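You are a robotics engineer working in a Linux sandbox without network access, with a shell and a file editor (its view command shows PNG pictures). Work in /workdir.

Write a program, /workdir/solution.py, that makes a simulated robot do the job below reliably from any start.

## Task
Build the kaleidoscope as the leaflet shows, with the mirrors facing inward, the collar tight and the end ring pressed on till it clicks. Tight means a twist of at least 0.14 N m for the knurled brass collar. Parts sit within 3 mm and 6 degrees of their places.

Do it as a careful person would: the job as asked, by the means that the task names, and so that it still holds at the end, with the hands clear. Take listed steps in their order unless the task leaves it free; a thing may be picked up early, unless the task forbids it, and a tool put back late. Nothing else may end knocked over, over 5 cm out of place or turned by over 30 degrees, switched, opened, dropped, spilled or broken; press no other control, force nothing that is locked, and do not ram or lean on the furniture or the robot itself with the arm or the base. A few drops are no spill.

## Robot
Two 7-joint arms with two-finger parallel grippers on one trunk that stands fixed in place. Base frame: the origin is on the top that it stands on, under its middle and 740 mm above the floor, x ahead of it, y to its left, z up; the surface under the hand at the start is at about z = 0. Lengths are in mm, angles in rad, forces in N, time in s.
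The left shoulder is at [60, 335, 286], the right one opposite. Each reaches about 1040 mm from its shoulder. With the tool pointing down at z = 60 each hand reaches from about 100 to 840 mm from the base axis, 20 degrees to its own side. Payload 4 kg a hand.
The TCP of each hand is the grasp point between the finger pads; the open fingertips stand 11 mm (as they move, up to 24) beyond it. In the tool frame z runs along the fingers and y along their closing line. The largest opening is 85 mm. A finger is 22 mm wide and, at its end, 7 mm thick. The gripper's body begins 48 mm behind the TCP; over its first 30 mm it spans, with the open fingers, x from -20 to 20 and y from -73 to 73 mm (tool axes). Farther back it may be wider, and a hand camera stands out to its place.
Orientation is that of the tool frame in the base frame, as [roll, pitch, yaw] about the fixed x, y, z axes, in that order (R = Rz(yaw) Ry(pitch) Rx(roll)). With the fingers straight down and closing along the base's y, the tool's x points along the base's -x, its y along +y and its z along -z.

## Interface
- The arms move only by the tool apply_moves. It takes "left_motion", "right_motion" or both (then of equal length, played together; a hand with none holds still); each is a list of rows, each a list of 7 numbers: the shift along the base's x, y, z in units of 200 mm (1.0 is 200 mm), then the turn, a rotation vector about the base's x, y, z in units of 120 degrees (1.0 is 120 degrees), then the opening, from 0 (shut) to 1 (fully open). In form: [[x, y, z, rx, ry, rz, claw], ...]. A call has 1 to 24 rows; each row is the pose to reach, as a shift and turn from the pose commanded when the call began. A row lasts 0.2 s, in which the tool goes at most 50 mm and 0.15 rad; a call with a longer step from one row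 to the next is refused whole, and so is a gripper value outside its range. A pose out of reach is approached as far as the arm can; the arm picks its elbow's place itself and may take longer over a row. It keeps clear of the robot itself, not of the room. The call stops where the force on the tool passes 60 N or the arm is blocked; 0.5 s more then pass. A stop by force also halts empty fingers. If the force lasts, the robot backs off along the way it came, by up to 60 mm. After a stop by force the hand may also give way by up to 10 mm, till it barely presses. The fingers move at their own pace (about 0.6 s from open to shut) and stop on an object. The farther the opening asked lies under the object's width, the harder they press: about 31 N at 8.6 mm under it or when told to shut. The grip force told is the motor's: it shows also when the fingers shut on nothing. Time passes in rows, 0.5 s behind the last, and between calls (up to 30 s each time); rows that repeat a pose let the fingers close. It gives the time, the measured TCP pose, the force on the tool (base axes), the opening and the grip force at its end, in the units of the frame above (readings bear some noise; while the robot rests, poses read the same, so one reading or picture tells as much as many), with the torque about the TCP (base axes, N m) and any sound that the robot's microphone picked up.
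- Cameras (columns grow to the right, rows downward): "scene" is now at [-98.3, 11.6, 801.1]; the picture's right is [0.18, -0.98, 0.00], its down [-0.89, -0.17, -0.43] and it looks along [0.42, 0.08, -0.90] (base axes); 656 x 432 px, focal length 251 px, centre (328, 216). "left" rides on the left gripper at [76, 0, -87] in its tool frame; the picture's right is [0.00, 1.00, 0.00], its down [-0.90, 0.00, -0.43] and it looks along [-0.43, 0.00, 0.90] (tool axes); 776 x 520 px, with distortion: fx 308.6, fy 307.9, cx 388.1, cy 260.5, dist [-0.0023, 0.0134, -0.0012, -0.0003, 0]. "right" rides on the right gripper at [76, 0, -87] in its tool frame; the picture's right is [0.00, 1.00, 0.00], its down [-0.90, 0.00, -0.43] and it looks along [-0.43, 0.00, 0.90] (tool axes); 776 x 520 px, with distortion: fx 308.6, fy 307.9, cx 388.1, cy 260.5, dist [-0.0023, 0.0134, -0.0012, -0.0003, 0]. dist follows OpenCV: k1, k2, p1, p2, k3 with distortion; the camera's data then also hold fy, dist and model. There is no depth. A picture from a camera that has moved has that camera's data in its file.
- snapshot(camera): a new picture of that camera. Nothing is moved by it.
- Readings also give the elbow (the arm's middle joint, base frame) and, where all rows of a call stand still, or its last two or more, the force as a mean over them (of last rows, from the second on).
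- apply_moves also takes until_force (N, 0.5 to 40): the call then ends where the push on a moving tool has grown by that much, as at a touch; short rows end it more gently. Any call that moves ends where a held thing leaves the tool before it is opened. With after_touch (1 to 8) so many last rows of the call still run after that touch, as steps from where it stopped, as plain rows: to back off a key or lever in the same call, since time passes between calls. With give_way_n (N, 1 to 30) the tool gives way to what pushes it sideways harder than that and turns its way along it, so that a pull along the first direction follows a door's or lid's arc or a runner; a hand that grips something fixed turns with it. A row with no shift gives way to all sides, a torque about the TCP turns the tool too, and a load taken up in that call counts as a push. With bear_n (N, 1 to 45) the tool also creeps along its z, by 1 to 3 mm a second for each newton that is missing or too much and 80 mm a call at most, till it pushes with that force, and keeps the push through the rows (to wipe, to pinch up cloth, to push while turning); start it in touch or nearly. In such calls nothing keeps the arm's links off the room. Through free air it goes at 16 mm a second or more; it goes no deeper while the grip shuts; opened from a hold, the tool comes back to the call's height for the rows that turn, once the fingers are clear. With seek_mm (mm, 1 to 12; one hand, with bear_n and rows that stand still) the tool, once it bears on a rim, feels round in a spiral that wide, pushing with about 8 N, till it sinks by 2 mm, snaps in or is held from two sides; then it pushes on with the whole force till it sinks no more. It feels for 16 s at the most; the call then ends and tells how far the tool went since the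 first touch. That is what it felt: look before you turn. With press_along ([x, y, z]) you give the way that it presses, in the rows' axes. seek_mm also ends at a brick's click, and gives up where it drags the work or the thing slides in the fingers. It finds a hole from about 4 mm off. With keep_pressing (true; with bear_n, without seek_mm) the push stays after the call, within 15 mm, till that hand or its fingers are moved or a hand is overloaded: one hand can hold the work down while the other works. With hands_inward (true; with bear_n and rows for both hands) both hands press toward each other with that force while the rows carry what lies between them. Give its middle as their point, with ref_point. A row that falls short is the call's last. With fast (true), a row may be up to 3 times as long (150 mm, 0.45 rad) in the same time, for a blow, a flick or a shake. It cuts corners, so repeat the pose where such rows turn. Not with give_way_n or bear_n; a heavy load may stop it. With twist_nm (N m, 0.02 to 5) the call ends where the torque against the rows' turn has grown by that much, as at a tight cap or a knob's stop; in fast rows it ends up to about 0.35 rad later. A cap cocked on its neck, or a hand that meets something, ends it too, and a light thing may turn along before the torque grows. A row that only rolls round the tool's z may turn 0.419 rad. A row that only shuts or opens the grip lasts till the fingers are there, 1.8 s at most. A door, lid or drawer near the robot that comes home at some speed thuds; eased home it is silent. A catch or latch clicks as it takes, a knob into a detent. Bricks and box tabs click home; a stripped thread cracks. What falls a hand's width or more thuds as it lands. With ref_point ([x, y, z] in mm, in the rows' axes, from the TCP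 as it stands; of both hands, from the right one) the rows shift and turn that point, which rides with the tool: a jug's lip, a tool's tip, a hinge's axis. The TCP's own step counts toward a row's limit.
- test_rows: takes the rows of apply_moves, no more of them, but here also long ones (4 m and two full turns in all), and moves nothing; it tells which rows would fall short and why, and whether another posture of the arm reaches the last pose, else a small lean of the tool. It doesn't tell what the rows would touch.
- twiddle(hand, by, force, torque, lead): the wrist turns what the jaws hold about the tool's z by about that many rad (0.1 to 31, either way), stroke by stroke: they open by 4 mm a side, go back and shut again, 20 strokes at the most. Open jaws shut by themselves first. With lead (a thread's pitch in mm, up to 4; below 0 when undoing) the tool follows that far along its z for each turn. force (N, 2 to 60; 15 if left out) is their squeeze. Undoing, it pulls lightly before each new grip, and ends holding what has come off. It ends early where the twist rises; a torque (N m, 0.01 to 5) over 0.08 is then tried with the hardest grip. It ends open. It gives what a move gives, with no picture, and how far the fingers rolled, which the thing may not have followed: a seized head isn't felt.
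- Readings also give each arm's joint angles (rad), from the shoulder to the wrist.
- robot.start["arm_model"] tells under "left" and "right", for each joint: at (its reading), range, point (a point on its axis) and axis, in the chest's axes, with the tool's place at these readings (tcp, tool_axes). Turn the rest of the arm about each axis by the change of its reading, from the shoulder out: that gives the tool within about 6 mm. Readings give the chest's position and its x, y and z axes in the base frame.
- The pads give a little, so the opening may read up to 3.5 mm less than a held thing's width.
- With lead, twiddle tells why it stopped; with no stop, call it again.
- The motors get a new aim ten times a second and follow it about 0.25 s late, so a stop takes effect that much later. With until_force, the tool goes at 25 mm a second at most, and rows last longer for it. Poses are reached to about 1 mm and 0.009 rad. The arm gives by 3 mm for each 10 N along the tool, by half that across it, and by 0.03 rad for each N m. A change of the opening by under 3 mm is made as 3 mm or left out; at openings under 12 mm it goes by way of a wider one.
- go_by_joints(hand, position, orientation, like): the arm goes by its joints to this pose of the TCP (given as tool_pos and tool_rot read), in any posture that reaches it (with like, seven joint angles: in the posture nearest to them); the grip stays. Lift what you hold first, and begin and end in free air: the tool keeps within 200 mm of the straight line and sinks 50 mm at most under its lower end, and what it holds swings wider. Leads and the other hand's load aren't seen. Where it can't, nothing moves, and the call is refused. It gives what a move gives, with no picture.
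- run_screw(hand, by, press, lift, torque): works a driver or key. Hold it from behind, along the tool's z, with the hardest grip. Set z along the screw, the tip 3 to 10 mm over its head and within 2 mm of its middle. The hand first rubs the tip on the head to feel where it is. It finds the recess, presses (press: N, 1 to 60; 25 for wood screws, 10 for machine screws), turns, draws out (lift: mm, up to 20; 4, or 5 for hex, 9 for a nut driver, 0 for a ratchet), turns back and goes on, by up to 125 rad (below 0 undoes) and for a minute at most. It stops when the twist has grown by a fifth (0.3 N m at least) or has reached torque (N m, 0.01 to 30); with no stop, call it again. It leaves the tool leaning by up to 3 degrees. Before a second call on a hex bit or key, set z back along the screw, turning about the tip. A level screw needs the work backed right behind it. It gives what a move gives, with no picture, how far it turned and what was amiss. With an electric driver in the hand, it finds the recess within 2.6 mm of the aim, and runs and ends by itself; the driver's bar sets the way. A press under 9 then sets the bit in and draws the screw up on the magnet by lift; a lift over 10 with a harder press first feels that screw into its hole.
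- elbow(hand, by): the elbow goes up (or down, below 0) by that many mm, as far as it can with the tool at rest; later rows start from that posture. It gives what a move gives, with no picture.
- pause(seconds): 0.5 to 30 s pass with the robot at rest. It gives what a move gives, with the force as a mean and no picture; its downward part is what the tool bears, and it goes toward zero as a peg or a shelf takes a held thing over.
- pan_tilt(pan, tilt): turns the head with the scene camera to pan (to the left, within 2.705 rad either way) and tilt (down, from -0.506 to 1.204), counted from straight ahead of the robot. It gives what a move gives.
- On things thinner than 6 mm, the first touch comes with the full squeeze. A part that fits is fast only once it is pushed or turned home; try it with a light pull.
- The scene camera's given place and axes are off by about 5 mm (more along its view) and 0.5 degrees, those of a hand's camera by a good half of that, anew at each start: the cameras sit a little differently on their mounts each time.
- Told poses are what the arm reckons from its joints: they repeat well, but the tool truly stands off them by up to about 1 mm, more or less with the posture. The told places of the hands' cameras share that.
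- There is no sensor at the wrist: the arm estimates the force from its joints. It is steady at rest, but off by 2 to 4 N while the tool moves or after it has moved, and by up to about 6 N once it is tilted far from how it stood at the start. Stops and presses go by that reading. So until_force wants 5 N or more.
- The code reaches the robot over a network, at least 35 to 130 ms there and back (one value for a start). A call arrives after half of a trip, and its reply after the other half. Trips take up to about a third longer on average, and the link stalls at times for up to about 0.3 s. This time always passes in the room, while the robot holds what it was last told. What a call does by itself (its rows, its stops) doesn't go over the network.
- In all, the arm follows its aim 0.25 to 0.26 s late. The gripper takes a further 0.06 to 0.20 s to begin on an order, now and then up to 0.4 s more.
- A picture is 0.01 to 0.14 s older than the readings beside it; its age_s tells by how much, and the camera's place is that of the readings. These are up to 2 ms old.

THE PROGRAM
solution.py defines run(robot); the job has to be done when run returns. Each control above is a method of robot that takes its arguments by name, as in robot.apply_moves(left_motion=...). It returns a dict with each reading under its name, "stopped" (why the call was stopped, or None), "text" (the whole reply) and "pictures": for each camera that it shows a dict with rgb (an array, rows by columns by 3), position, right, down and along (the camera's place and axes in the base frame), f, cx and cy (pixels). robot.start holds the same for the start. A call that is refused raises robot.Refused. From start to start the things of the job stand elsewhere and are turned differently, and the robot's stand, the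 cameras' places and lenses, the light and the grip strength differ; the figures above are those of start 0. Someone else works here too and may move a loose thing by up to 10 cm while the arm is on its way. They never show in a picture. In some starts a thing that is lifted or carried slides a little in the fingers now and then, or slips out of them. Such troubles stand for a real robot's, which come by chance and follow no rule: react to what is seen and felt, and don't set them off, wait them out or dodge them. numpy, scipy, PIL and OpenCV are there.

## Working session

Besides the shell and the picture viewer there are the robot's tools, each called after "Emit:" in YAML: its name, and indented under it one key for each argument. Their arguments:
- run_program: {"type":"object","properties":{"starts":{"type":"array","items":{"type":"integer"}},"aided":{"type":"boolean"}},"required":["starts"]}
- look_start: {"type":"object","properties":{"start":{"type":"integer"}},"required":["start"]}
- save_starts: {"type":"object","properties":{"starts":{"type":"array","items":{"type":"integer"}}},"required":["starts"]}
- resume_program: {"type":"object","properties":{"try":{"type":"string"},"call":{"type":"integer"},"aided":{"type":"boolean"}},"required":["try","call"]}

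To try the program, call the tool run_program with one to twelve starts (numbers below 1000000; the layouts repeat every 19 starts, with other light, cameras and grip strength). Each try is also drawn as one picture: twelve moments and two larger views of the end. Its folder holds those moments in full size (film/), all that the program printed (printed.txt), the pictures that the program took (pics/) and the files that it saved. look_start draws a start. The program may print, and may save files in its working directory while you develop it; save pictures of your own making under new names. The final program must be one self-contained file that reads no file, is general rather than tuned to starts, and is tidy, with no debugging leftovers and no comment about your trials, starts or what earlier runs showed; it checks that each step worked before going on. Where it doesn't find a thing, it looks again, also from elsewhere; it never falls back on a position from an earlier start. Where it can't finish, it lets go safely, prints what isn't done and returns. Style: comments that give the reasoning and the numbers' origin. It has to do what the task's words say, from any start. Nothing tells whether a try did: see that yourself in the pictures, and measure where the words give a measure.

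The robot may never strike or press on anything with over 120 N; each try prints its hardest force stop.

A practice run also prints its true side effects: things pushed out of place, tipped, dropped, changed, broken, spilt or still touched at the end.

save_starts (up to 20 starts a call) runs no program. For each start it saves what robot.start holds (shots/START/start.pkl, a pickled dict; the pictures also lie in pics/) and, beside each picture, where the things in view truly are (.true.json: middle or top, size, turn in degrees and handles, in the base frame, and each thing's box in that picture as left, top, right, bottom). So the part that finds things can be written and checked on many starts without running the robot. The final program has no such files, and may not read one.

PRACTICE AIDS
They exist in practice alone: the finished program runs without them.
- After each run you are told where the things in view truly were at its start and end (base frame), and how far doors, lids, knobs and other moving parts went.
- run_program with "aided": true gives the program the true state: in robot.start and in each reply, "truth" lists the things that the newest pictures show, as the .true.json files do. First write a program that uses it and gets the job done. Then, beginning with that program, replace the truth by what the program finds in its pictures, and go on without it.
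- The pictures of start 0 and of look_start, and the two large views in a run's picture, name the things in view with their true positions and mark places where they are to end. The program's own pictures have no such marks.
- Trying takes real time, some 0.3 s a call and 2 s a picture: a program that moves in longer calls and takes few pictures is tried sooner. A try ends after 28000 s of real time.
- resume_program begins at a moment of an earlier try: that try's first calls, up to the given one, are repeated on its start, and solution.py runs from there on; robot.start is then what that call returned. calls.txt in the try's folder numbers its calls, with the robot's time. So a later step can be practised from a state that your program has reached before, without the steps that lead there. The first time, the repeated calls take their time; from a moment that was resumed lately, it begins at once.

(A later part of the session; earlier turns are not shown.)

```bash
cd /workdir && cat src/30_arm.py src/40_space.py
```

```text
class Trouble(Exception):
    """The job cannot go on; the text says why."""


class Miss(Trouble):
    """One attempt at a part failed and the hand is empty; the step may start over."""


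def tool_axes(az, tilt=0.0):
    """Tool pointing down, its camera looking along azimuth `az`; `tilt` leans the wrist to the camera's side."""
    c, s = np.cos(np.radians(tilt)), np.sin(np.radians(tilt))
    return turn(az) @ np.array([[-c, 0, s], [0, 1, 0], [-s, 0, -c]])


def viewpoint(target, az, tilt, ahead, left, below):
    """The tool pose from which the camera has `target` so far ahead (along az), to its left and below it."""
    camera = target - ahead * unit(az) - left * unit(az + 90) + below * UP
    return camera - tool_axes(az, tilt) @ CAMERA, az, tilt


def moved(pose, shift):
    return pose[0] + shift, pose[1], pose[2]


def fingertip(opening):
    """How far the fingertips stand beyond the TCP: the pads swing on 57 mm links (11 mm open, 24 shut)."""
    return np.sqrt(57.1 ** 2 - (opening / 2 - 5) ** 2) - 32.5


def hand_balls(opening):
    """Balls (x, y, z, radius; tool axes) that cover fingers, knuckles, body, wrist and cameras."""
    tip, half = fingertip(opening), opening / 2
    side = [(x, half + 4, tip - back, 5) for x in (-7, 7) for back in (5, 17, 29)]
    side += [(0, half + 14, tip - 45, 14), (0, half / 2 + 32, -42, 16), (0, 45 + half / 5, -62, 20), (55, 30, -162, 22)]
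    middle = [(0, 0, -82, 38), (0, 0, -120, 42), (52, 0, -120, 22), (80, 0, -100, 24), (55, 0, -165, 24)]
    middle += [(0, 0, z, 45) for z in (-170, -215, -260, -310)]
    return np.array(side + [(x, -y, z, r) for x, y, z, r in side] + middle, float)


class Arm:
    """One arm: its readings, its reach, and moves given as absolute poses."""

    def __init__(self, rig, name):
        self.rig, self.name = rig, name
        self.mount = None
        self.load = np.zeros((0, 4))  # balls that cover what is in the fingers, in tool axes
        self.opening = min(85.0, self.width)
        self.random = np.random.default_rng(0)
        model = rig.robot.start["arm_model"][name]
        chest = np.array(rig.reply["chest position"], float)
        joints = chest + np.array(model["point"]) @ np.array(rig.reply["chest axes"])
        tcp = chest + np.array(model["tcp"]) @ np.array(rig.reply["chest axes"])
        self.shoulder = np.array([*joints[0, :2], joints[1, 2]])
        self.upper, self.fore, self.hand = np.linalg.norm(np.diff([*joints[1::2], tcp], axis=0), axis=1)
        # The elbow's limit sets how near the wrist can come to the shoulder.
        self.nearest = np.sqrt(self.upper ** 2 + self.fore ** 2
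                               + 2 * self.upper * self.fore * np.cos(model["range"][3][1]))
        self.wrist_limit, self.roll_limit = (np.degrees(model["range"][j][1]) for j in (5, 6))
        # The arms are mirror images, so their joints count opposite ways.
        self.foot_sign = np.sign(model["axis"][0][2])
        self.roll_sign = np.sign(np.dot(model["axis"][6], np.cross(*self.axes[:, :2].T)))

    def read(self, what):
        return np.array(self.rig.reply[f"{self.name}_{what}"], float)

    @property
    def place(self):
        return self.read("tool_pos")

    @property
    def axes(self):
        return Rotation.from_euler("xyz", self.read("tool_rot")).as_matrix()

    @property
    def width(self):
        return float(self.read("grip_width"))

    @property
    def az(self):
        return azimuth(self.axes[:, 1]) - 90

    @property
    def tilt(self):
        return np.degrees(np.arcsin(np.clip(-self.axes[2, 0], -1, 1)))

    @property
    def pose(self):
        return self.place, self.az, self.tilt

    def girth(self, place):
        """How far from the foot's axis the robot keeps a hand at `place`: more along the shoulder's hinge."""
        off = np.radians(azimuth(place - self.shoulder)) - self.foot_sign * self.read("joint angles")[0]
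        return SHOULDER + 10 * np.sin(off) ** 2

    def wrist(self, place, az, tilt):
        return place - self.hand * tool_axes(az, tilt)[:, 2]

    def roll(self, place, az, tilt):
        """The last joint's angle with the elbow upright: 0 when the camera looks back at the arm's foot."""
        return wrap(az - azimuth(self.wrist(place, az, tilt) - self.shoulder) - 180)

    def elbow_circle(self, wrist):
        """Middle of the circle on which the elbow can lie, and its upward and sideways radii."""
        line = wrist - self.shoulder
        d = np.linalg.norm(line)
        out = (self.upper ** 2 - self.fore ** 2 + d * d) / (2 * d)
        up = UP - line * line[2] / d ** 2
        up *= np.sqrt(max(self.upper ** 2 - out ** 2, 1)) / np.linalg.norm(up)
        return self.shoulder + line * out / d, up, np.cross(line / d, up)

    @property
    def swivel(self):
        """How far the elbow now leans from upright (rad); ordinary moves about keep this angle."""
        middle, up, side = self.elbow_circle(self.wrist(*self.pose))
        elbow = self.read("elbow") - middle
        return np.arctan2(elbow @ side, elbow @ up)

    def reach(self, place, az, tilt):
        """The margin to the joints' limits at this pose, scaled to count like a gap in mm."""
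        wrist = self.wrist(place, az, tilt)
        line = wrist - self.shoulder
        d = np.linalg.norm(line)
        middle, up, _ = self.elbow_circle(wrist)
        forearm = wrist - middle - up
        bend = np.degrees(np.arccos(forearm @ tool_axes(az, tilt)[:, 2] / np.linalg.norm(forearm)))
        # A wrist right over the foot is singular, so it stays 100 mm away from the foot's axis.
        return min(2.5 * (d - self.nearest), 1.5 * (self.upper + self.fore - 3 - d), np.linalg.norm(line[:2]) - 100,
                   2 * (self.wrist_limit - bend))

    def balls(self, pose, opening, swivel):
        """Balls that cover the hand, and balls that cover the forearm and upper arm, at this pose."""
        place, az, tilt = pose
        hand = np.vstack([hand_balls(opening), self.load])
        hand[:, :3] = place + hand[:, :3] @ tool_axes(az, tilt).T
        wrist = self.wrist(*pose)
        middle, up, side = self.elbow_circle(wrist)
        elbow = middle + up * np.cos(swivel) + side * np.sin(swivel)
        share = np.linspace(0, 1, 7)[1:, None]
        links = np.vstack([wrist + share * (elbow - wrist), elbow + share * (self.shoulder - elbow)])
        return hand, np.c_[links, np.full(len(links), 50.0)]

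    def rows(self, steps, **options):
        """One call; each step is (shift in mm, turn in rad) from the pose now commanded."""
        motion = [[*map(float, np.divide(shift, 200)), *map(float, np.divide(spin, np.radians(120))),
                   min(1.0, self.opening / 85)] for shift, spin in steps]
        reply = self.rig.call("apply_moves", **{f"{self.name}_motion": motion}, **options)
        # Fingers that were told to shut close fully once the part is gone; the thinnest part reads 2.6 mm.
        if len(self.load) and (self.width < 1.2 or abs(self.width - self.held_width) > 4):
            self.let_go(self.held_width + 10)
            raise Miss("it slipped out of the fingers")
        return reply

    def shift(self, shift, stride=30.0, **options):
        n = int(np.clip(np.ceil(np.linalg.norm(shift) / stride), 1, 24))
        return self.rows([(np.multiply(shift, i / n), np.zeros(3)) for i in range(1, n + 1)], **options)

    def feel(self, shift, stride=1.0, force=5.0):
        """Moves till the push has grown by `force`; tells whether it touched.

        The stop comes 0.25 s late, so the stride (mm a row) sets how much harder it pushes: 4 N for each mm.
        """
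        return self.shift(shift, stride, until_force=force)["stopped"] is not None

    def grip(self, opening):
        self.opening = opening
        self.rows([(np.zeros(3), np.zeros(3))])

    def hold(self, load):
        self.load, self.held_width = load, self.width

    def let_go(self, opening):
        self.load = self.load[:0]
        self.grip(opening)

    def path(self, stops, density=1):
        """Poses through these stops, `density` to a row, never rolling through the last joint's limit."""
        poses = [self.pose]
        joints = np.degrees(self.read("joint angles"))
        # With the wrist bent the other way, the last joint reads half a turn off.
        true_roll = -self.roll_sign * joints[6] if joints[5] > 0 else self.roll(*self.pose)
        roll = true_roll + wrap(self.roll(*self.pose) - true_roll)
        for place, az, tilt in stops:
            place0, az0, tilt0 = poses[-1]
            swing = wrap(azimuth(self.wrist(place, az, tilt) - self.shoulder)
                         - azimuth(self.wrist(*poses[-1]) - self.shoulder))
            spin = self.roll(place, az, tilt) - roll + swing
            roll = self.roll(place, az, tilt)
            # A row may hold 50 mm and 0.15 rad; 42 mm and 7.5 degrees leave room for the landing error.
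            n = density * int(np.ceil(max(np.linalg.norm(place - place0) / 42, np.hypot(spin, tilt - tilt0) / 7.5) - 0.02))
            poses += [(place0 + (place - place0) * i / n, az0 + spin * i / n, tilt0 + (tilt - tilt0) * i / n)
                      for i in range(1, n + 1)]
        return poses[1:]

    def arc(self, swing, radius, z):
        """Stops, 30 degrees apart at most, that swing the hand round the arm's foot at this radius and height."""
        place, az, tilt = self.pose
        heading = azimuth(place - self.shoulder)
        return [(np.array([*(self.shoulder + radius * unit(heading + s))[:2], z]), az + s, tilt)
                for s in np.linspace(0, swing, int(abs(swing) // 30) + 2)]

    def follow(self, poses):
        """Moves through these poses in free air."""
        for first in range(0, len(poses), 22):
            place, axes = self.place, self.axes
            steps = [(p - place, Rotation.from_matrix(tool_axes(az, tilt) @ axes.T).as_rotvec())
                     for p, az, tilt in poses[first:first + 22]]
            stopped = self.rows(steps)["stopped"]
            if stopped:
                raise Trouble(stopped)

    def go(self, *stops):
        self.follow(self.path(stops))

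    def where(self, point):
        """Base-frame place of a point given in tool axes."""
        return self.place + self.axes @ point

    # A move lands up to 0.5 mm and 4 mrad off at random on each axis that it moves, and the readings show
    # by how much. So fine positioning approaches the goal anew until one landing is good enough.

    def level(self, az, tilt, tolerance=0.005):
        done, goals = np.zeros(3), []
        for _ in range(10):
            error = Rotation.from_matrix(tool_axes(az, tilt) @ self.axes.T).as_rotvec()
            wrong = np.abs(error) >= tolerance
            if not wrong.any():
                return
            goals.append(done + error)
            spin = (np.mean(goals, 0) - done) * wrong
            spin *= min(1, 0.1 / max(np.linalg.norm(spin), 1e-9))
            detour = self.random.choice([-1, 1], 3) * self.random.uniform(0.012, 0.025, 3) * wrong
            done += spin
            self.rows([(np.zeros(3), s) for s in (spin + detour, spin, spin)])

    def settle(self, point, goal, tolerance):
        """Brings `point` (tool axes) to `goal`, within `tolerance` along each of the tool's axes."""
        done, goals = np.zeros(3), []
        for _ in range(25):
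            error = goal - self.where(point)
            if (np.abs(error @ turn(self.az)) < tolerance).all():
                return
            goals.append(done + error)
            shift = np.mean(goals, 0) - done
            detour = self.random.choice([-1, 1], 3) * self.random.uniform(1.2, 2.0, 3)
            detour[2] = abs(detour[2])
            if abs(error[2]) < tolerance[2]:
                shift[2] = detour[2] = 0
            done += shift
            self.rows([(s, np.zeros(3)) for s in (shift + detour, shift, shift)])

    def look(self):
        picture = self.rig.call("snapshot", camera=self.name)["pictures"][self.name]
        return View(picture) if self.mount is None else View(picture, self.mount)


class Rig:
    """The robot with its latest readings."""

    def __init__(self, robot):
        self.robot, self.reply = robot, robot.start
        self.arms = [Arm(self, name) for name in ("left", "right")]

    def call(self, control, **arguments):
        reply = getattr(self.robot, control)(**arguments)
        self.reply = {**self.reply, **reply}
        return reply

    def other(self, arm):
        return self.arms[arm is self.arms[0]]


def gap_to_posts(balls, posts):
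    """Smallest gap between balls (x, y, z, radius) and upright cylinders (x, y, radius, top) on the table."""
    posts = np.array(posts, float)
    out = np.linalg.norm(balls[:, None, :2] - posts[:, :2], axis=2) - posts[:, 2]
    over = balls[:, 2:3] - posts[:, 3]
    return np.min(np.hypot(np.maximum(out, 0), np.maximum(over, 0)) + np.minimum(np.maximum(out, over), 0) - balls[:, 3:])


def gap_between(balls, others):
    return np.min(np.linalg.norm(balls[:, None, :3] - others[:, :3], axis=2) - balls[:, 3:] - others[:, 3])


class Space:
    """What stands where, and moves that keep clear of it. The robot itself does not know the room."""

    ENOUGH = 25.0  # a gap beyond this is no better: it covers the errors of the ball model

    def __init__(self, rig, origin, yaw):
        self.rig = rig
        self.origin, self.yaw = np.array([*origin[:2], 0.0]), yaw
        # Things on the board as upright cylinders: x, y, radius, top.
        self.posts = {"socket": (0, 0, 50, 50), "barrel": (0, 0, 29, RIM_Z)}
        for y in RACK_YS:
            self.posts["rack", y] = (RACK_X, y, 25, RACK_TOP)
            self.posts["mirror", y] = (RACK_X, y, MIRROR_HALF, MIRROR_TOP)
        for part in ROUND_PARTS:
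            self.note(part, self.to_base(*part.home))
        # The head's pole leans back from the base origin to the scene camera.
        head = np.array(rig.robot.start["pictures"]["scene"]["position"], float)
        pole = np.linspace(0, 1, 20)[:, None] * [-100, 0, head[2]]
        self.pole = np.c_[pole, np.where(pole[:, 2] < 100, 50, 30)]

    def to_base(self, x, y, z):
        return self.origin + turn(self.yaw) @ [x, y, z]

    def to_board(self, point):
        return (point - self.origin) @ turn(self.yaw)

    def note(self, part, bottom):
        self.posts[part.name] = (*self.to_board(bottom)[:2], part.width / 2, bottom[2] + part.height)

    def gaps(self, arm, pose, opening, swivel=0.0, at=(), alone=False):
        """Gaps to each kind of obstacle, the other arm last. `at` names the things the fingers are to work on."""
        hand, links = arm.balls(pose, opening, swivel)
        both = np.vstack([hand, links])
        other = self.rig.other(arm)
        local = np.c_[self.to_board(both[:, :3]), both[:, 3]]
        x, y, z, r = local.T
        # The robot keeps its hands off its shoulders as if they were open and rounder, with a margin of its own.
        bulk = np.vstack([hand_balls(85), [0, 0, -88, 60]])
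        bulk[:, :3] = pose[0] + bulk[:, :3] @ tool_axes(*pose[1:]).T
        return np.array([
            arm.reach(*pose),
            gap_to_posts(local, [post for name, post in self.posts.items() if name not in at]),
            # A part may lie where it has not been seen, so all but the fingers stay 30 mm over the board.
            np.min((z - r)[r > 5 * bool(at)]) - (BOARD_TOP + 10),
            # The leaflet leans back by 30 degrees, 265 mm high, from just behind the board.
            np.min(np.maximum((BOARD_X[1] + 20 - x) * 0.866 + z * 0.5, z - 265) - r),
            # The table stands in a corner; the wall behind the leaflet has shelves from 655 mm up.
            np.min(np.min([495 - x, y + 845, np.hypot(np.maximum(275 - x, 0), np.maximum(655 - z, 0))], 0) - r),
            gap_between(both, self.pole),
            3 * gap_to_posts(bulk, [(*a.shoulder[:2], radius, a.shoulder[2] + 50) for a, radius in
                                    ((arm, SHOULDER + 2), (other, SHOULDER + 1 if alone else other.girth(pose[0])))]),
            gap_between(both, np.vstack(other.balls(other.pose, other.opening, other.swivel))[:-1]),
        ])

    def strain(self, arm, poses, opening, at=(), alone=False):
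        """How awkward these poses are: 0 with ample room all round, infinite where one is impossible.

        With `alone` the other arm is taken to have left.
        """
        rolls = np.array([arm.roll(*pose) for pose in poses])
        spare = arm.roll_limit - np.abs(rolls).max()  # degrees, counted like a gap
        if min(spare, *(arm.reach(*pose) for pose in poses)) < 2:
            return np.inf
        gaps = np.min([self.gaps(arm, pose, opening, 0.0, at, alone) for pose in poses], 0)
        # The other arm can be sent away, so it never costs more than a gap of 5 mm would.
        gaps = np.array([spare, *gaps[:-1], self.ENOUGH if alone else max(gaps[-1], 5)])
        if gaps.min() < 2:
            return np.inf
        return np.sum(np.maximum(self.ENOUGH - gaps, 0) ** 2) / 10 + 0.05 * abs(rolls[0] - arm.roll(*arm.pose))

    @staticmethod
    def routes(arm, goal):
        """Lists of stops to the goal, the simplest first: straight, over an arch, round the foot, then at random."""
        (p0, az0, tilt0), (p1, az1, tilt1) = arm.pose, goal

        def by_way_of(a, b):
            """The hand turns between the two points, at the first or at the second."""
            yield [(a, az0, tilt0), (b, az1, tilt1), goal]
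            yield [(a, az0, tilt0), (a, az1, tilt1), (b, az1, tilt1), goal]
            yield [(a, az0, tilt0), (b, az0, tilt0), (b, az1, tilt1), goal]

        yield [goal]
        for shares, z in product(((0, 1), (0.35, 1), (0, 0.65), (0.35, 0.65)), sorted({max(p0[2], p1[2], z) for z in (0, 240, 305)})):
            yield from by_way_of(*(np.array([*(p0 + share * (p1 - p0))[:2], z]) for share in shares))
        arc = arm.arc(wrap(azimuth(p1 - arm.shoulder) - azimuth(p0 - arm.shoulder)), 280, max(p0[2], p1[2], 240))
        yield arc + [goal]
        yield arc + [(arc[-1][0], az1, tilt1), goal]
        for _ in range(200):
            yield from by_way_of(*(np.array([*arm.random.normal(p[:2], 60), arm.random.uniform(p[2], max(p[2], 305))])
                                   for p in (p0, p1)))

    def plan(self, arm, goal):
        """(smallest gap, poses) of a good way to the goal. Coming no nearer to a thing than at its ends costs nothing."""
        swivel = arm.swivel
        ends = np.minimum(*(self.gaps(arm, pose, arm.opening, swivel) for pose in (arm.pose, goal)))
        best_gap, best = -np.inf, None
        for tried, stops in enumerate(self.routes(arm, goal)):
            least = self.ENOUGH
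            for pose in arm.path(stops, 2):
                gaps = self.gaps(arm, pose, arm.opening, swivel)
                least = gaps.min(initial=least, where=gaps < ends - 2)
                if least < best_gap + 2:
                    break
            else:
                best_gap, best = least, stops
            # The longer the search, the less room will do.
            if best_gap > self.ENOUGH - 5 - tried / 50:
                break
        return best_gap, arm.path(best)

    def travel(self, arm, goal, onward=()):
        """Takes the hand to `goal` through free air. `onward` are poses that it will go to from there."""
        self.make_way(arm, [goal, *onward])
        for _ in range(3):
            gap, poses = self.plan(arm, goal)
            if gap < 8 and self.make_way(arm, poses + list(onward)):
                gap, poses = self.plan(arm, goal)
            if gap < 2:
                continue
            arm.follow(poses)
            if np.linalg.norm(arm.place - goal[0]) < 6 and abs(wrap(arm.az - goal[1])) < 3:
                return
            # The robot's own limits are only modelled here; from higher up there are other ways.
            arm.shift(np.clip(310 - arm.place[2], 0, 40) * UP)
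        raise Trouble(f"the {arm.name} hand finds no free way")

    def stand_aside(self, arm):
        """Parks an arm whose foot is next to the barrel: the hand to one side, the shoulder's slim side to the barrel."""
        facing = azimuth(self.origin - arm.shoulder)
        side = np.sign(wrap(azimuth(arm.shoulder) - facing))
        place = arm.shoulder * [1, 1, 0] + 280 * unit(facing + 85 * side) + np.clip(arm.place[2], 290, 340) * UP
        self.travel(arm, (place, facing + 85 * side + 180, 0))
        # The upper arm stands nearly upright here, so the foot can turn without the hand.
        foot, twist = arm.foot_sign * np.radians([facing + 15 * side, -70 * side])
        self.rig.call("go_by_joints", hand=arm.name, position=arm.place.tolist(), orientation=arm.read("tool_rot").tolist(),
                      like=[foot, -0.2, twist, 1.75, 0.0, 1.57, 0.0])

    def make_way(self, worker, poses, wanted=12.0):
        """Swings the other arm aside if it is nearer than `wanted` to the worker at these poses; tells if it did.

        It stays at its height: raising a resting arm can bring its forearm against the shelves.
        """
        arm = self.rig.other(worker)
        needed = np.vstack([np.vstack(worker.balls(pose, worker.opening, 0.0)) for pose in poses])
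        swivel = arm.swivel

        def gaps(pose):
            # The lower half of the upper arm stays where it is, whichever way the arm swings.
            return np.array([gap_between(ball[None], needed) for ball in np.vstack(arm.balls(pose, arm.opening, swivel))[:-3]])

        def crowding(pose):
            return np.sum(np.maximum(80 - gaps(pose), 0) ** 2) / 100

        if gaps(arm.pose).min() > wanted:
            return False
        arcs = [(swing, arm.arc(swing, radius, arm.place[2])) for swing in range(-105, 106, 15) for radius in (250, 330, 410)]
        now = crowding(arm.pose)
        for cost, _, arc in sorted((crowding(arc[-1]) + 0.5 * abs(swing), n, arc) for n, (swing, arc) in enumerate(arcs)):
            if cost > 0.8 * now:
                break
            path = arm.path(arc)
            room = np.array([self.gaps(arm, pose, arm.opening, swivel) for pose in [arm.pose] + path])
            if (room.min(0) > np.minimum(room[0] - 2, 15)).all():
                arm.follow(path)
                return True
        return False
```

```bash
cd /workdir && cat src/50_fit.py src/55_spot.py
```

```text
def outline(edges, view, bottom, axis=UP, n=72):
    """For each edge of a thing standing at `bottom`: (points, outward normals, the edge)."""
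    first = np.cross(axis, [1.0, 0, 0])
    first /= np.linalg.norm(first)
    a = np.arange(n)[:, None] * 2 * np.pi / n
    normals = np.cos(a) * first + np.sin(a) * np.cross(axis, first)
    arcs = []
    for edge in edges:
        points = bottom + edge.height * axis + edge.radius * normals
        sight = view.place - points
        facing = (normals * sight).sum(1) / np.linalg.norm(sight, axis=1)
        keep = {"all": facing < 2, "near": facing > 0.03, "far": facing < 0.02}[edge.arc]
        if keep.sum() > 2:
            arcs.append((points[keep], normals[keep], edge))
    return arcs


def contrast(change, sense):
    return np.linalg.norm(change, axis=-1) if sense is None else change @ np.array(sense, np.float32)


def find_edges(view, points, normals, span, sense):
    """For each point, how far along its normal (within span) the sharpest colour step lies, and its slope."""
    t = np.arange(-span - 0.5, span + 0.501, 0.1)
    profile = view.colours(points[:, None] + normals[:, None] * t[:, None])
    slope = contrast(gaussian_filter1d(profile, 3, axis=1, order=1, mode="nearest") * 10, sense)
    k, i = np.argmax(slope[:, 5:-5], 1) + 5, np.arange(len(points))
    a, b, c = slope[i, k - 1], slope[i, k], slope[i, k + 1]
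    peak = (b >= a) & (b >= c) & view.shows(points)
    return t[k] + 0.1 * np.clip(0.5 * (a - c) / np.minimum(a - 2 * b + c, -1e-6), -1, 1), b * peak


def best_shift(view, arcs, shifts):
    """(score, shift) at which the arcs lie best on colour steps. No single strong step counts for much."""
    scores = []
    for points, normals, edge in arcs:
        at = points[::2] + shifts[:, None]
        step = contrast(view.colours(at + 0.7 * normals[::2]) - view.colours(at - 0.7 * normals[::2]), edge.sense)
        scores.append(step / (np.abs(step) + 20))
    total = np.hstack(scores).mean(1)
    return total.max(), shifts[np.argmax(total)]


def robust_solve(design, values, weight, scale=0.2):
    """Least squares that lets go of outliers step by step; returns the solution and the residuals."""
    w = weight
    for s in (2, 1, 0.5, 0.3, scale, scale):
        x = np.linalg.lstsq(design * w[:, None], values * w, rcond=None)[0]
        residual = values - design @ x
        w = weight / np.sqrt(1 + (residual / s) ** 4)
    return x, residual


class Sighting(NamedTuple):
    bottom: np.ndarray  # middle of the thing's bottom
    quality: float  # share of its outline that was found where it belongs
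    growth: float  # how much larger its radii look than they are
    rays: np.ndarray  # camera rays to the outline points found
    circles: np.ndarray  # radius and height of the edge that each of them lies on


def fit_round(view, edges, guess, search=3.0):
    """Finds an upright round thing at a known height, within `search` mm of the guess."""
    bottom = np.array(guess, float)
    grid = np.arange(-search, search + 0.1, 0.5 if search < 12 else 1.0)
    arcs = outline(edges, view, bottom)
    bottom += best_shift(view, arcs, level_grid((0, 0), 0, grid, grid, 0).reshape(-1, 3))[1]
    for span in (1.2, 0.9):
        arcs = outline(edges, view, bottom)
        points, normals = (np.vstack([arc[k] for arc in arcs]) for k in (0, 1))
        offset, slope = np.hstack([find_edges(view, p, n, span, edge.sense) for p, n, edge in arcs])
        weight = np.clip(slope / 10 - 0.3, 0, 1)
        x, residual = robust_solve(np.c_[normals[:, :2], np.ones(len(points))], offset, weight)
        bottom[:2] += x[:2]
    good = (np.abs(residual) < 0.35) & (weight > 0.2)
    circles = np.array([edge[:2] for p, _, edge in arcs for _ in p])
    return Sighting(bottom, good.mean(), x[2], view.rays(points + normals * offset[:, None])[good], circles[good])


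def fit_held(view, part, bottom, tool):
    """Pose of a round part in the fingers: (quality, middle of its bottom, its axis).

    The pads fix it sideways; it can slide in their plane and pivot about the closing line.
    """
    across = tool[:, 1]
    ahead = np.cross(across, UP)
    pivot = bottom + part.pinch * UP

    def pose(x):
        axis = Rotation.from_rotvec(across * x[3]).apply(UP)
        return pivot + x[0] * ahead + x[1] * across + x[2] * UP - part.pinch * axis, axis

    def arcs(x):
        # What lies behind the part may have any colour; the pads hide its sides.
        for points, normals, edge in outline(part.edges, view, *pose(x)):
            free = np.abs((points - pivot) @ across) < part.width / 2 - 3
            yield points[free], normals[free], edge._replace(sense=None)

    slides = (np.arange(-7, 7.1, 0.5)[:, None, None] * ahead + np.arange(-9, 2.1, 1)[:, None] * UP).reshape(-1, 3)
    tries = [(*best_shift(view, list(arcs([0, 0, 0, a])), slides), a) for a in np.radians(np.arange(-16, 17, 4))]
    _, slide, angle = max(tries, key=lambda t: t[0] - 0.1 * abs(t[2]))
    x = np.array([slide @ ahead, 0, slide[2], angle])
    for span in (1.2, 0.9):
        seen, total = [], 0
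        for points, normals, edge in arcs(x):
            offset, slope = find_edges(view, points, normals, span, None)
            seen.append((edge, (points + normals * offset[:, None] - view.place)[slope > 5]))
            total += len(points)

        def misfit(x):
            base, axis = pose(x)
            errors = []
            for edge, rays in seen:
                middle = base + edge.height * axis - view.place
                errors.append(np.linalg.norm(rays * (middle @ axis / (rays @ axis))[:, None] - middle, axis=1) - edge.radius)
            # A weak pull towards "not moved" settles what the outline leaves open.
            return np.concatenate(errors + [x * [0.03, 0.1, 0.03, 1.0]])

        x = least_squares(misfit, x, loss="cauchy", f_scale=0.2, x_scale=[1, 1, 1, 0.03]).x
    return (np.abs(misfit(x)[:-4]) < 0.4).sum() / total, *pose(x)


def calibrate(views, sightings, bottom):
    """The camera's true mount, the thing's place and the fit's spread, from views of one round thing.

    The told mount is off by some 3 mm and 5 mrad, which is also the pull that holds the fit to it.
    """
    def misfit(x):
        errors = []
        for view, seen in zip(views, sightings):
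            points = view.remount(x[:6]).on_level(seen.rays, bottom[2] + seen.circles[:, 1:])
            errors.append(np.linalg.norm(points[:, :2] - x[6:8], axis=1) - seen.circles[:, 0] - x[8])
        return np.concatenate(errors + [x[:3] / 3, x[3:6] / 0.005])

    x = least_squares(misfit, [0] * 6 + [*bottom[:2], 0], x_scale=[1] * 3 + [0.01] * 3 + [1] * 3).x
    return x[:6], np.array([*x[6:8], bottom[2]]), np.std(misfit(x)[:-6])

def ramp(x, low, high):
    return np.clip((x - low) / (high - low), 0, 1)


def mat_colour(view, space):
    """The colour of the board's grey mat in this picture: the reference for light and colour cast."""
    points = level_grid(space.origin, space.yaw, np.arange(-50, 121, 10.0), np.arange(-270, 271, 10.0), BOARD_TOP)
    colours = view.colours(points)[view.shows(points)]
    return np.median(colours if len(colours) > 30 else view.rgb.reshape(-1, 3), 0)


def shades(colours, mat):
    """How much (0..1) each colour is of each shade that the parts have."""
    r, g, b = np.moveaxis(logs(colours * (mat.mean() / mat)) - logs(mat.mean()), -1, 0)
    light, vivid = (r + g + b) / 3, np.max([r, g, b], 0) - np.min([r, g, b], 0)
    named = {
        "brass": ramp((r + g) / 2 - b, 0.5, 0.85) * ramp(r - g, 0.7, 0.5),
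        "red": ramp(r - np.maximum(g, b), 0.4, 0.7),
        "white": ramp(light, 0.45, 0.75) * ramp(vivid, 0.32, 0.2),
        "glass": ramp(g - r, 0.01, 0.07) * ramp(g - b, 0.0, 0.04) * ramp(light, -0.2, 0.1),
        "blue": ramp(b - r, 0.2, 0.45),
        "dark": ramp(light, -0.1, -0.4),
        "grey": ramp(vivid, 0.4, 0.2),
        "chips": ramp(vivid, 0.3, 0.6) * ramp(light, -0.2, 0.2),
    }
    return {**named, **{"not " + name: 1 - value for name, value in named.items()}}


def spot(view, part, space):
    """Finds a round part anywhere in this picture by its colours, then by its outline; None if it is not there.

    A part lies on its post, on the board or on the table in front of the leaflet; each has its height.
    """
    cell = 2.0
    xs, ys = np.arange(-200, 181, cell), np.arange(-420, 421, cell)
    x, y = np.meshgrid(xs, ys, indexing="ij")
    on_board = (BOARD_X[0] < x) & (x < BOARD_X[1]) & (BOARD_Y[0] < y) & (y < BOARD_Y[1])
    levels = [(BOARD_TOP, on_board), (0.0, ~on_board & (x < 150))]
    if part.home[2] > BOARD_TOP:
        levels.append((part.home[2], np.hypot(x - part.home[0], y - part.home[1]) < 14))
    mat = mat_colour(view, space)
    radius = np.hypot(*np.meshgrid(*[np.arange(-32, 33, cell)] * 2))
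    found = []
    for z, allowed in levels:
        grid = level_grid(space.origin, space.yaw, xs, ys, z + 0.85 * part.height)
        shade, shown, score = shades(view.colours(grid), mat), view.shows(grid), 1
        for inner, outer, name in part.marks:
            ring = ((inner <= radius) & (radius <= outer)).astype(np.float32)
            score = score * np.maximum(cv2.filter2D((shade[name] * shown).astype(np.float32), -1, ring / ring.sum()), 0)
        score = cv2.GaussianBlur(score, (0, 0), 1) ** (1 / len(part.marks)) * allowed
        for _ in range(3):
            best = np.unravel_index(np.argmax(score), score.shape)
            if score[best] < 0.4:
                break
            seen = fit_round(view, part.edges, [*grid[best][:2], z], search=6)
            found.append((seen.quality - 0.3 * abs(seen.growth), seen))
            score[np.hypot(x - x[best], y - y[best]) < 25] = 0
    rank, seen = max(found, key=lambda f: f[0], default=(0, None))
    return seen if rank > 0.48 else None


def slot_direction(views, rim):
    """Azimuth (modulo 120) from the barrel's axis to a slot: dark slots in front of grey back walls."""
    along = np.arange(-12, 12.1, 1.5)[:, None]

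    def walls(az, distance):
        normals = np.repeat(unit(az + np.array([0, 120, 240])), len(along), 0)
        return rim + distance * normals + np.tile(along, (3, 1)) * np.cross(UP, normals), normals

    def step(az):
        return sum(np.diff(logs(view.colours(np.stack([walls(az, d)[0] for d in (11.5, 14.7)]))), axis=0).mean()
                   for view in views)

    az = max(np.arange(0, 120, 2.0), key=step)
    for span in (1.2, 0.8):
        points, normals = walls(az, SLOT_RADIUS + 1.8)
        offset, slope = np.hstack([find_edges(view, points, normals, span, LIGHTER) for view in views])
        design = np.tile(np.c_[np.tile(along, (3, 1)), np.repeat(np.eye(3), len(along), 0)], (len(views), 1))
        x, _ = robust_solve(design, offset, np.clip(slope / np.percentile(slope, 70), 0, 1))
        az -= np.degrees(x[0])
    return az


def line_end(view, corner, along, across, reach):
    """The end of a strip's green glass edge that runs `along` to about `corner`, or None.

    It is sought in the plane of `along` and `across`, within `reach` (mm) each way.
    """
    cell = 0.5
    steps, sides = np.arange(-reach[0] - 20, reach[0] + 5.1, cell), np.arange(-reach[1] - 3, reach[1] + 3.1, cell)
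    grid = corner + steps[:, None, None] * along + sides[:, None] * across
    green = cv2.blur(contrast(view.colours(grid), GREEN), (3, 3)) * view.shows(grid)
    # Greener than 3 mm to either side, over the 20 mm before the end and not over the 5 mm after it.
    ridge = np.cumsum(np.clip(green[:, 6:-6] - np.maximum(green[:, :-12], green[:, 12:]), 0, 20), 0)
    score = (ridge[40:-10] - ridge[:-50]) / 40 - (ridge[50:] - ridge[40:-10]) / 10
    i, j = np.unravel_index(np.argmax(score), score.shape)
    if score[i, j] < 5:
        return None
    end, back = grid[i + 40, j + 6], np.arange(2, 18.0)
    for span in (1.2, 0.7):
        line = end - back[:, None] * along
        left, right = (find_edges(view, line + s * 1.4 * across, np.tile(s * across, (len(line), 1)), span, None)[0]
                       for s in (1, -1))
        end = end + across * robust_solve(np.c_[back ** 0, back], (left - right) / 2, np.ones(len(line)))[0][0]
    for span, sense in ((2.0, np.negative(GREEN)), (0.9, None)):
        tip = end + np.linspace(-0.6, 0.6, 5)[:, None] * across
        end = end + along * np.mean(find_edges(view, tip, np.tile(along, (5, 1)), span, sense)[0])
    return end


def find_strip(view, guess, az, reach):
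    """Middle of the top of an upright strip that runs along az, away from the camera; or None.

    Only its far end is used: at the near end the green top runs on into the green side.
    """
    end = line_end(view, guess + MIRROR_HALF * unit(az), unit(az), unit(az + 90), reach)
    return None if end is None else end - MIRROR_HALF * unit(az)


def shows_blue(view, top, az, mat):
    """Whether the face that this view shows of an upright strip is its blue back."""
    face = top + np.linspace(-8, 8, 5)[:, None, None] * unit(az) - np.linspace(20, 70, 8)[:, None] * UP
    return shades(view.colours(face), mat)["blue"].mean() > 0.5


def strip_in_hand(view, place, tool, top, tilt):
    """The middle of the held strip's foot (tool axes) and the tilt that sets it upright, or None.

    `top` (tool axes) and `tilt` tell how it was gripped.
    The camera sees the strip edge-on, as a line from its far upper corner to its near lower corner.
    The upper one tells how far it has slid down, the lower one then how it hangs.
    """
    hang = tool_axes(0, tilt).T @ tool_axes(0)
    tool, top = tool @ hang, top @ hang
    x, y, z = tool.T
    upper = line_end(view, place + tool @ top - MIRROR_HALF * x, -x, y, (14, 1.5))
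    if upper is None:
        return None
    eye, sight = (view.place - place) @ tool, (upper - view.place) @ tool
    top = np.array([top[0], 0, eye[2] + sight[2] * (top[0] - MIRROR_HALF - eye[0]) / sight[0]])
    lower = line_end(view, place + tool @ (top + [MIRROR_HALF, 0, MIRROR_LENGTH]), x, y, (25, 3))
    if lower is None:
        return None
    # The corner lies on its line of sight, as far from the top's middle as the strip's size says.
    sight = (lower - view.place) @ tool / np.linalg.norm(lower - view.place)
    out = (top - eye) @ sight
    corner = eye + sight * (out + np.sqrt(out ** 2 - np.sum((top - eye) ** 2) + MIRROR_LENGTH ** 2 + MIRROR_HALF ** 2))
    lean = np.arctan2(corner[0] - top[0], corner[2] - top[2]) - np.arctan2(MIRROR_HALF, MIRROR_LENGTH)
    return hang @ (corner - MIRROR_HALF * np.array([np.cos(lean), 0, -np.sin(lean)])), tilt + np.degrees(lean)
```

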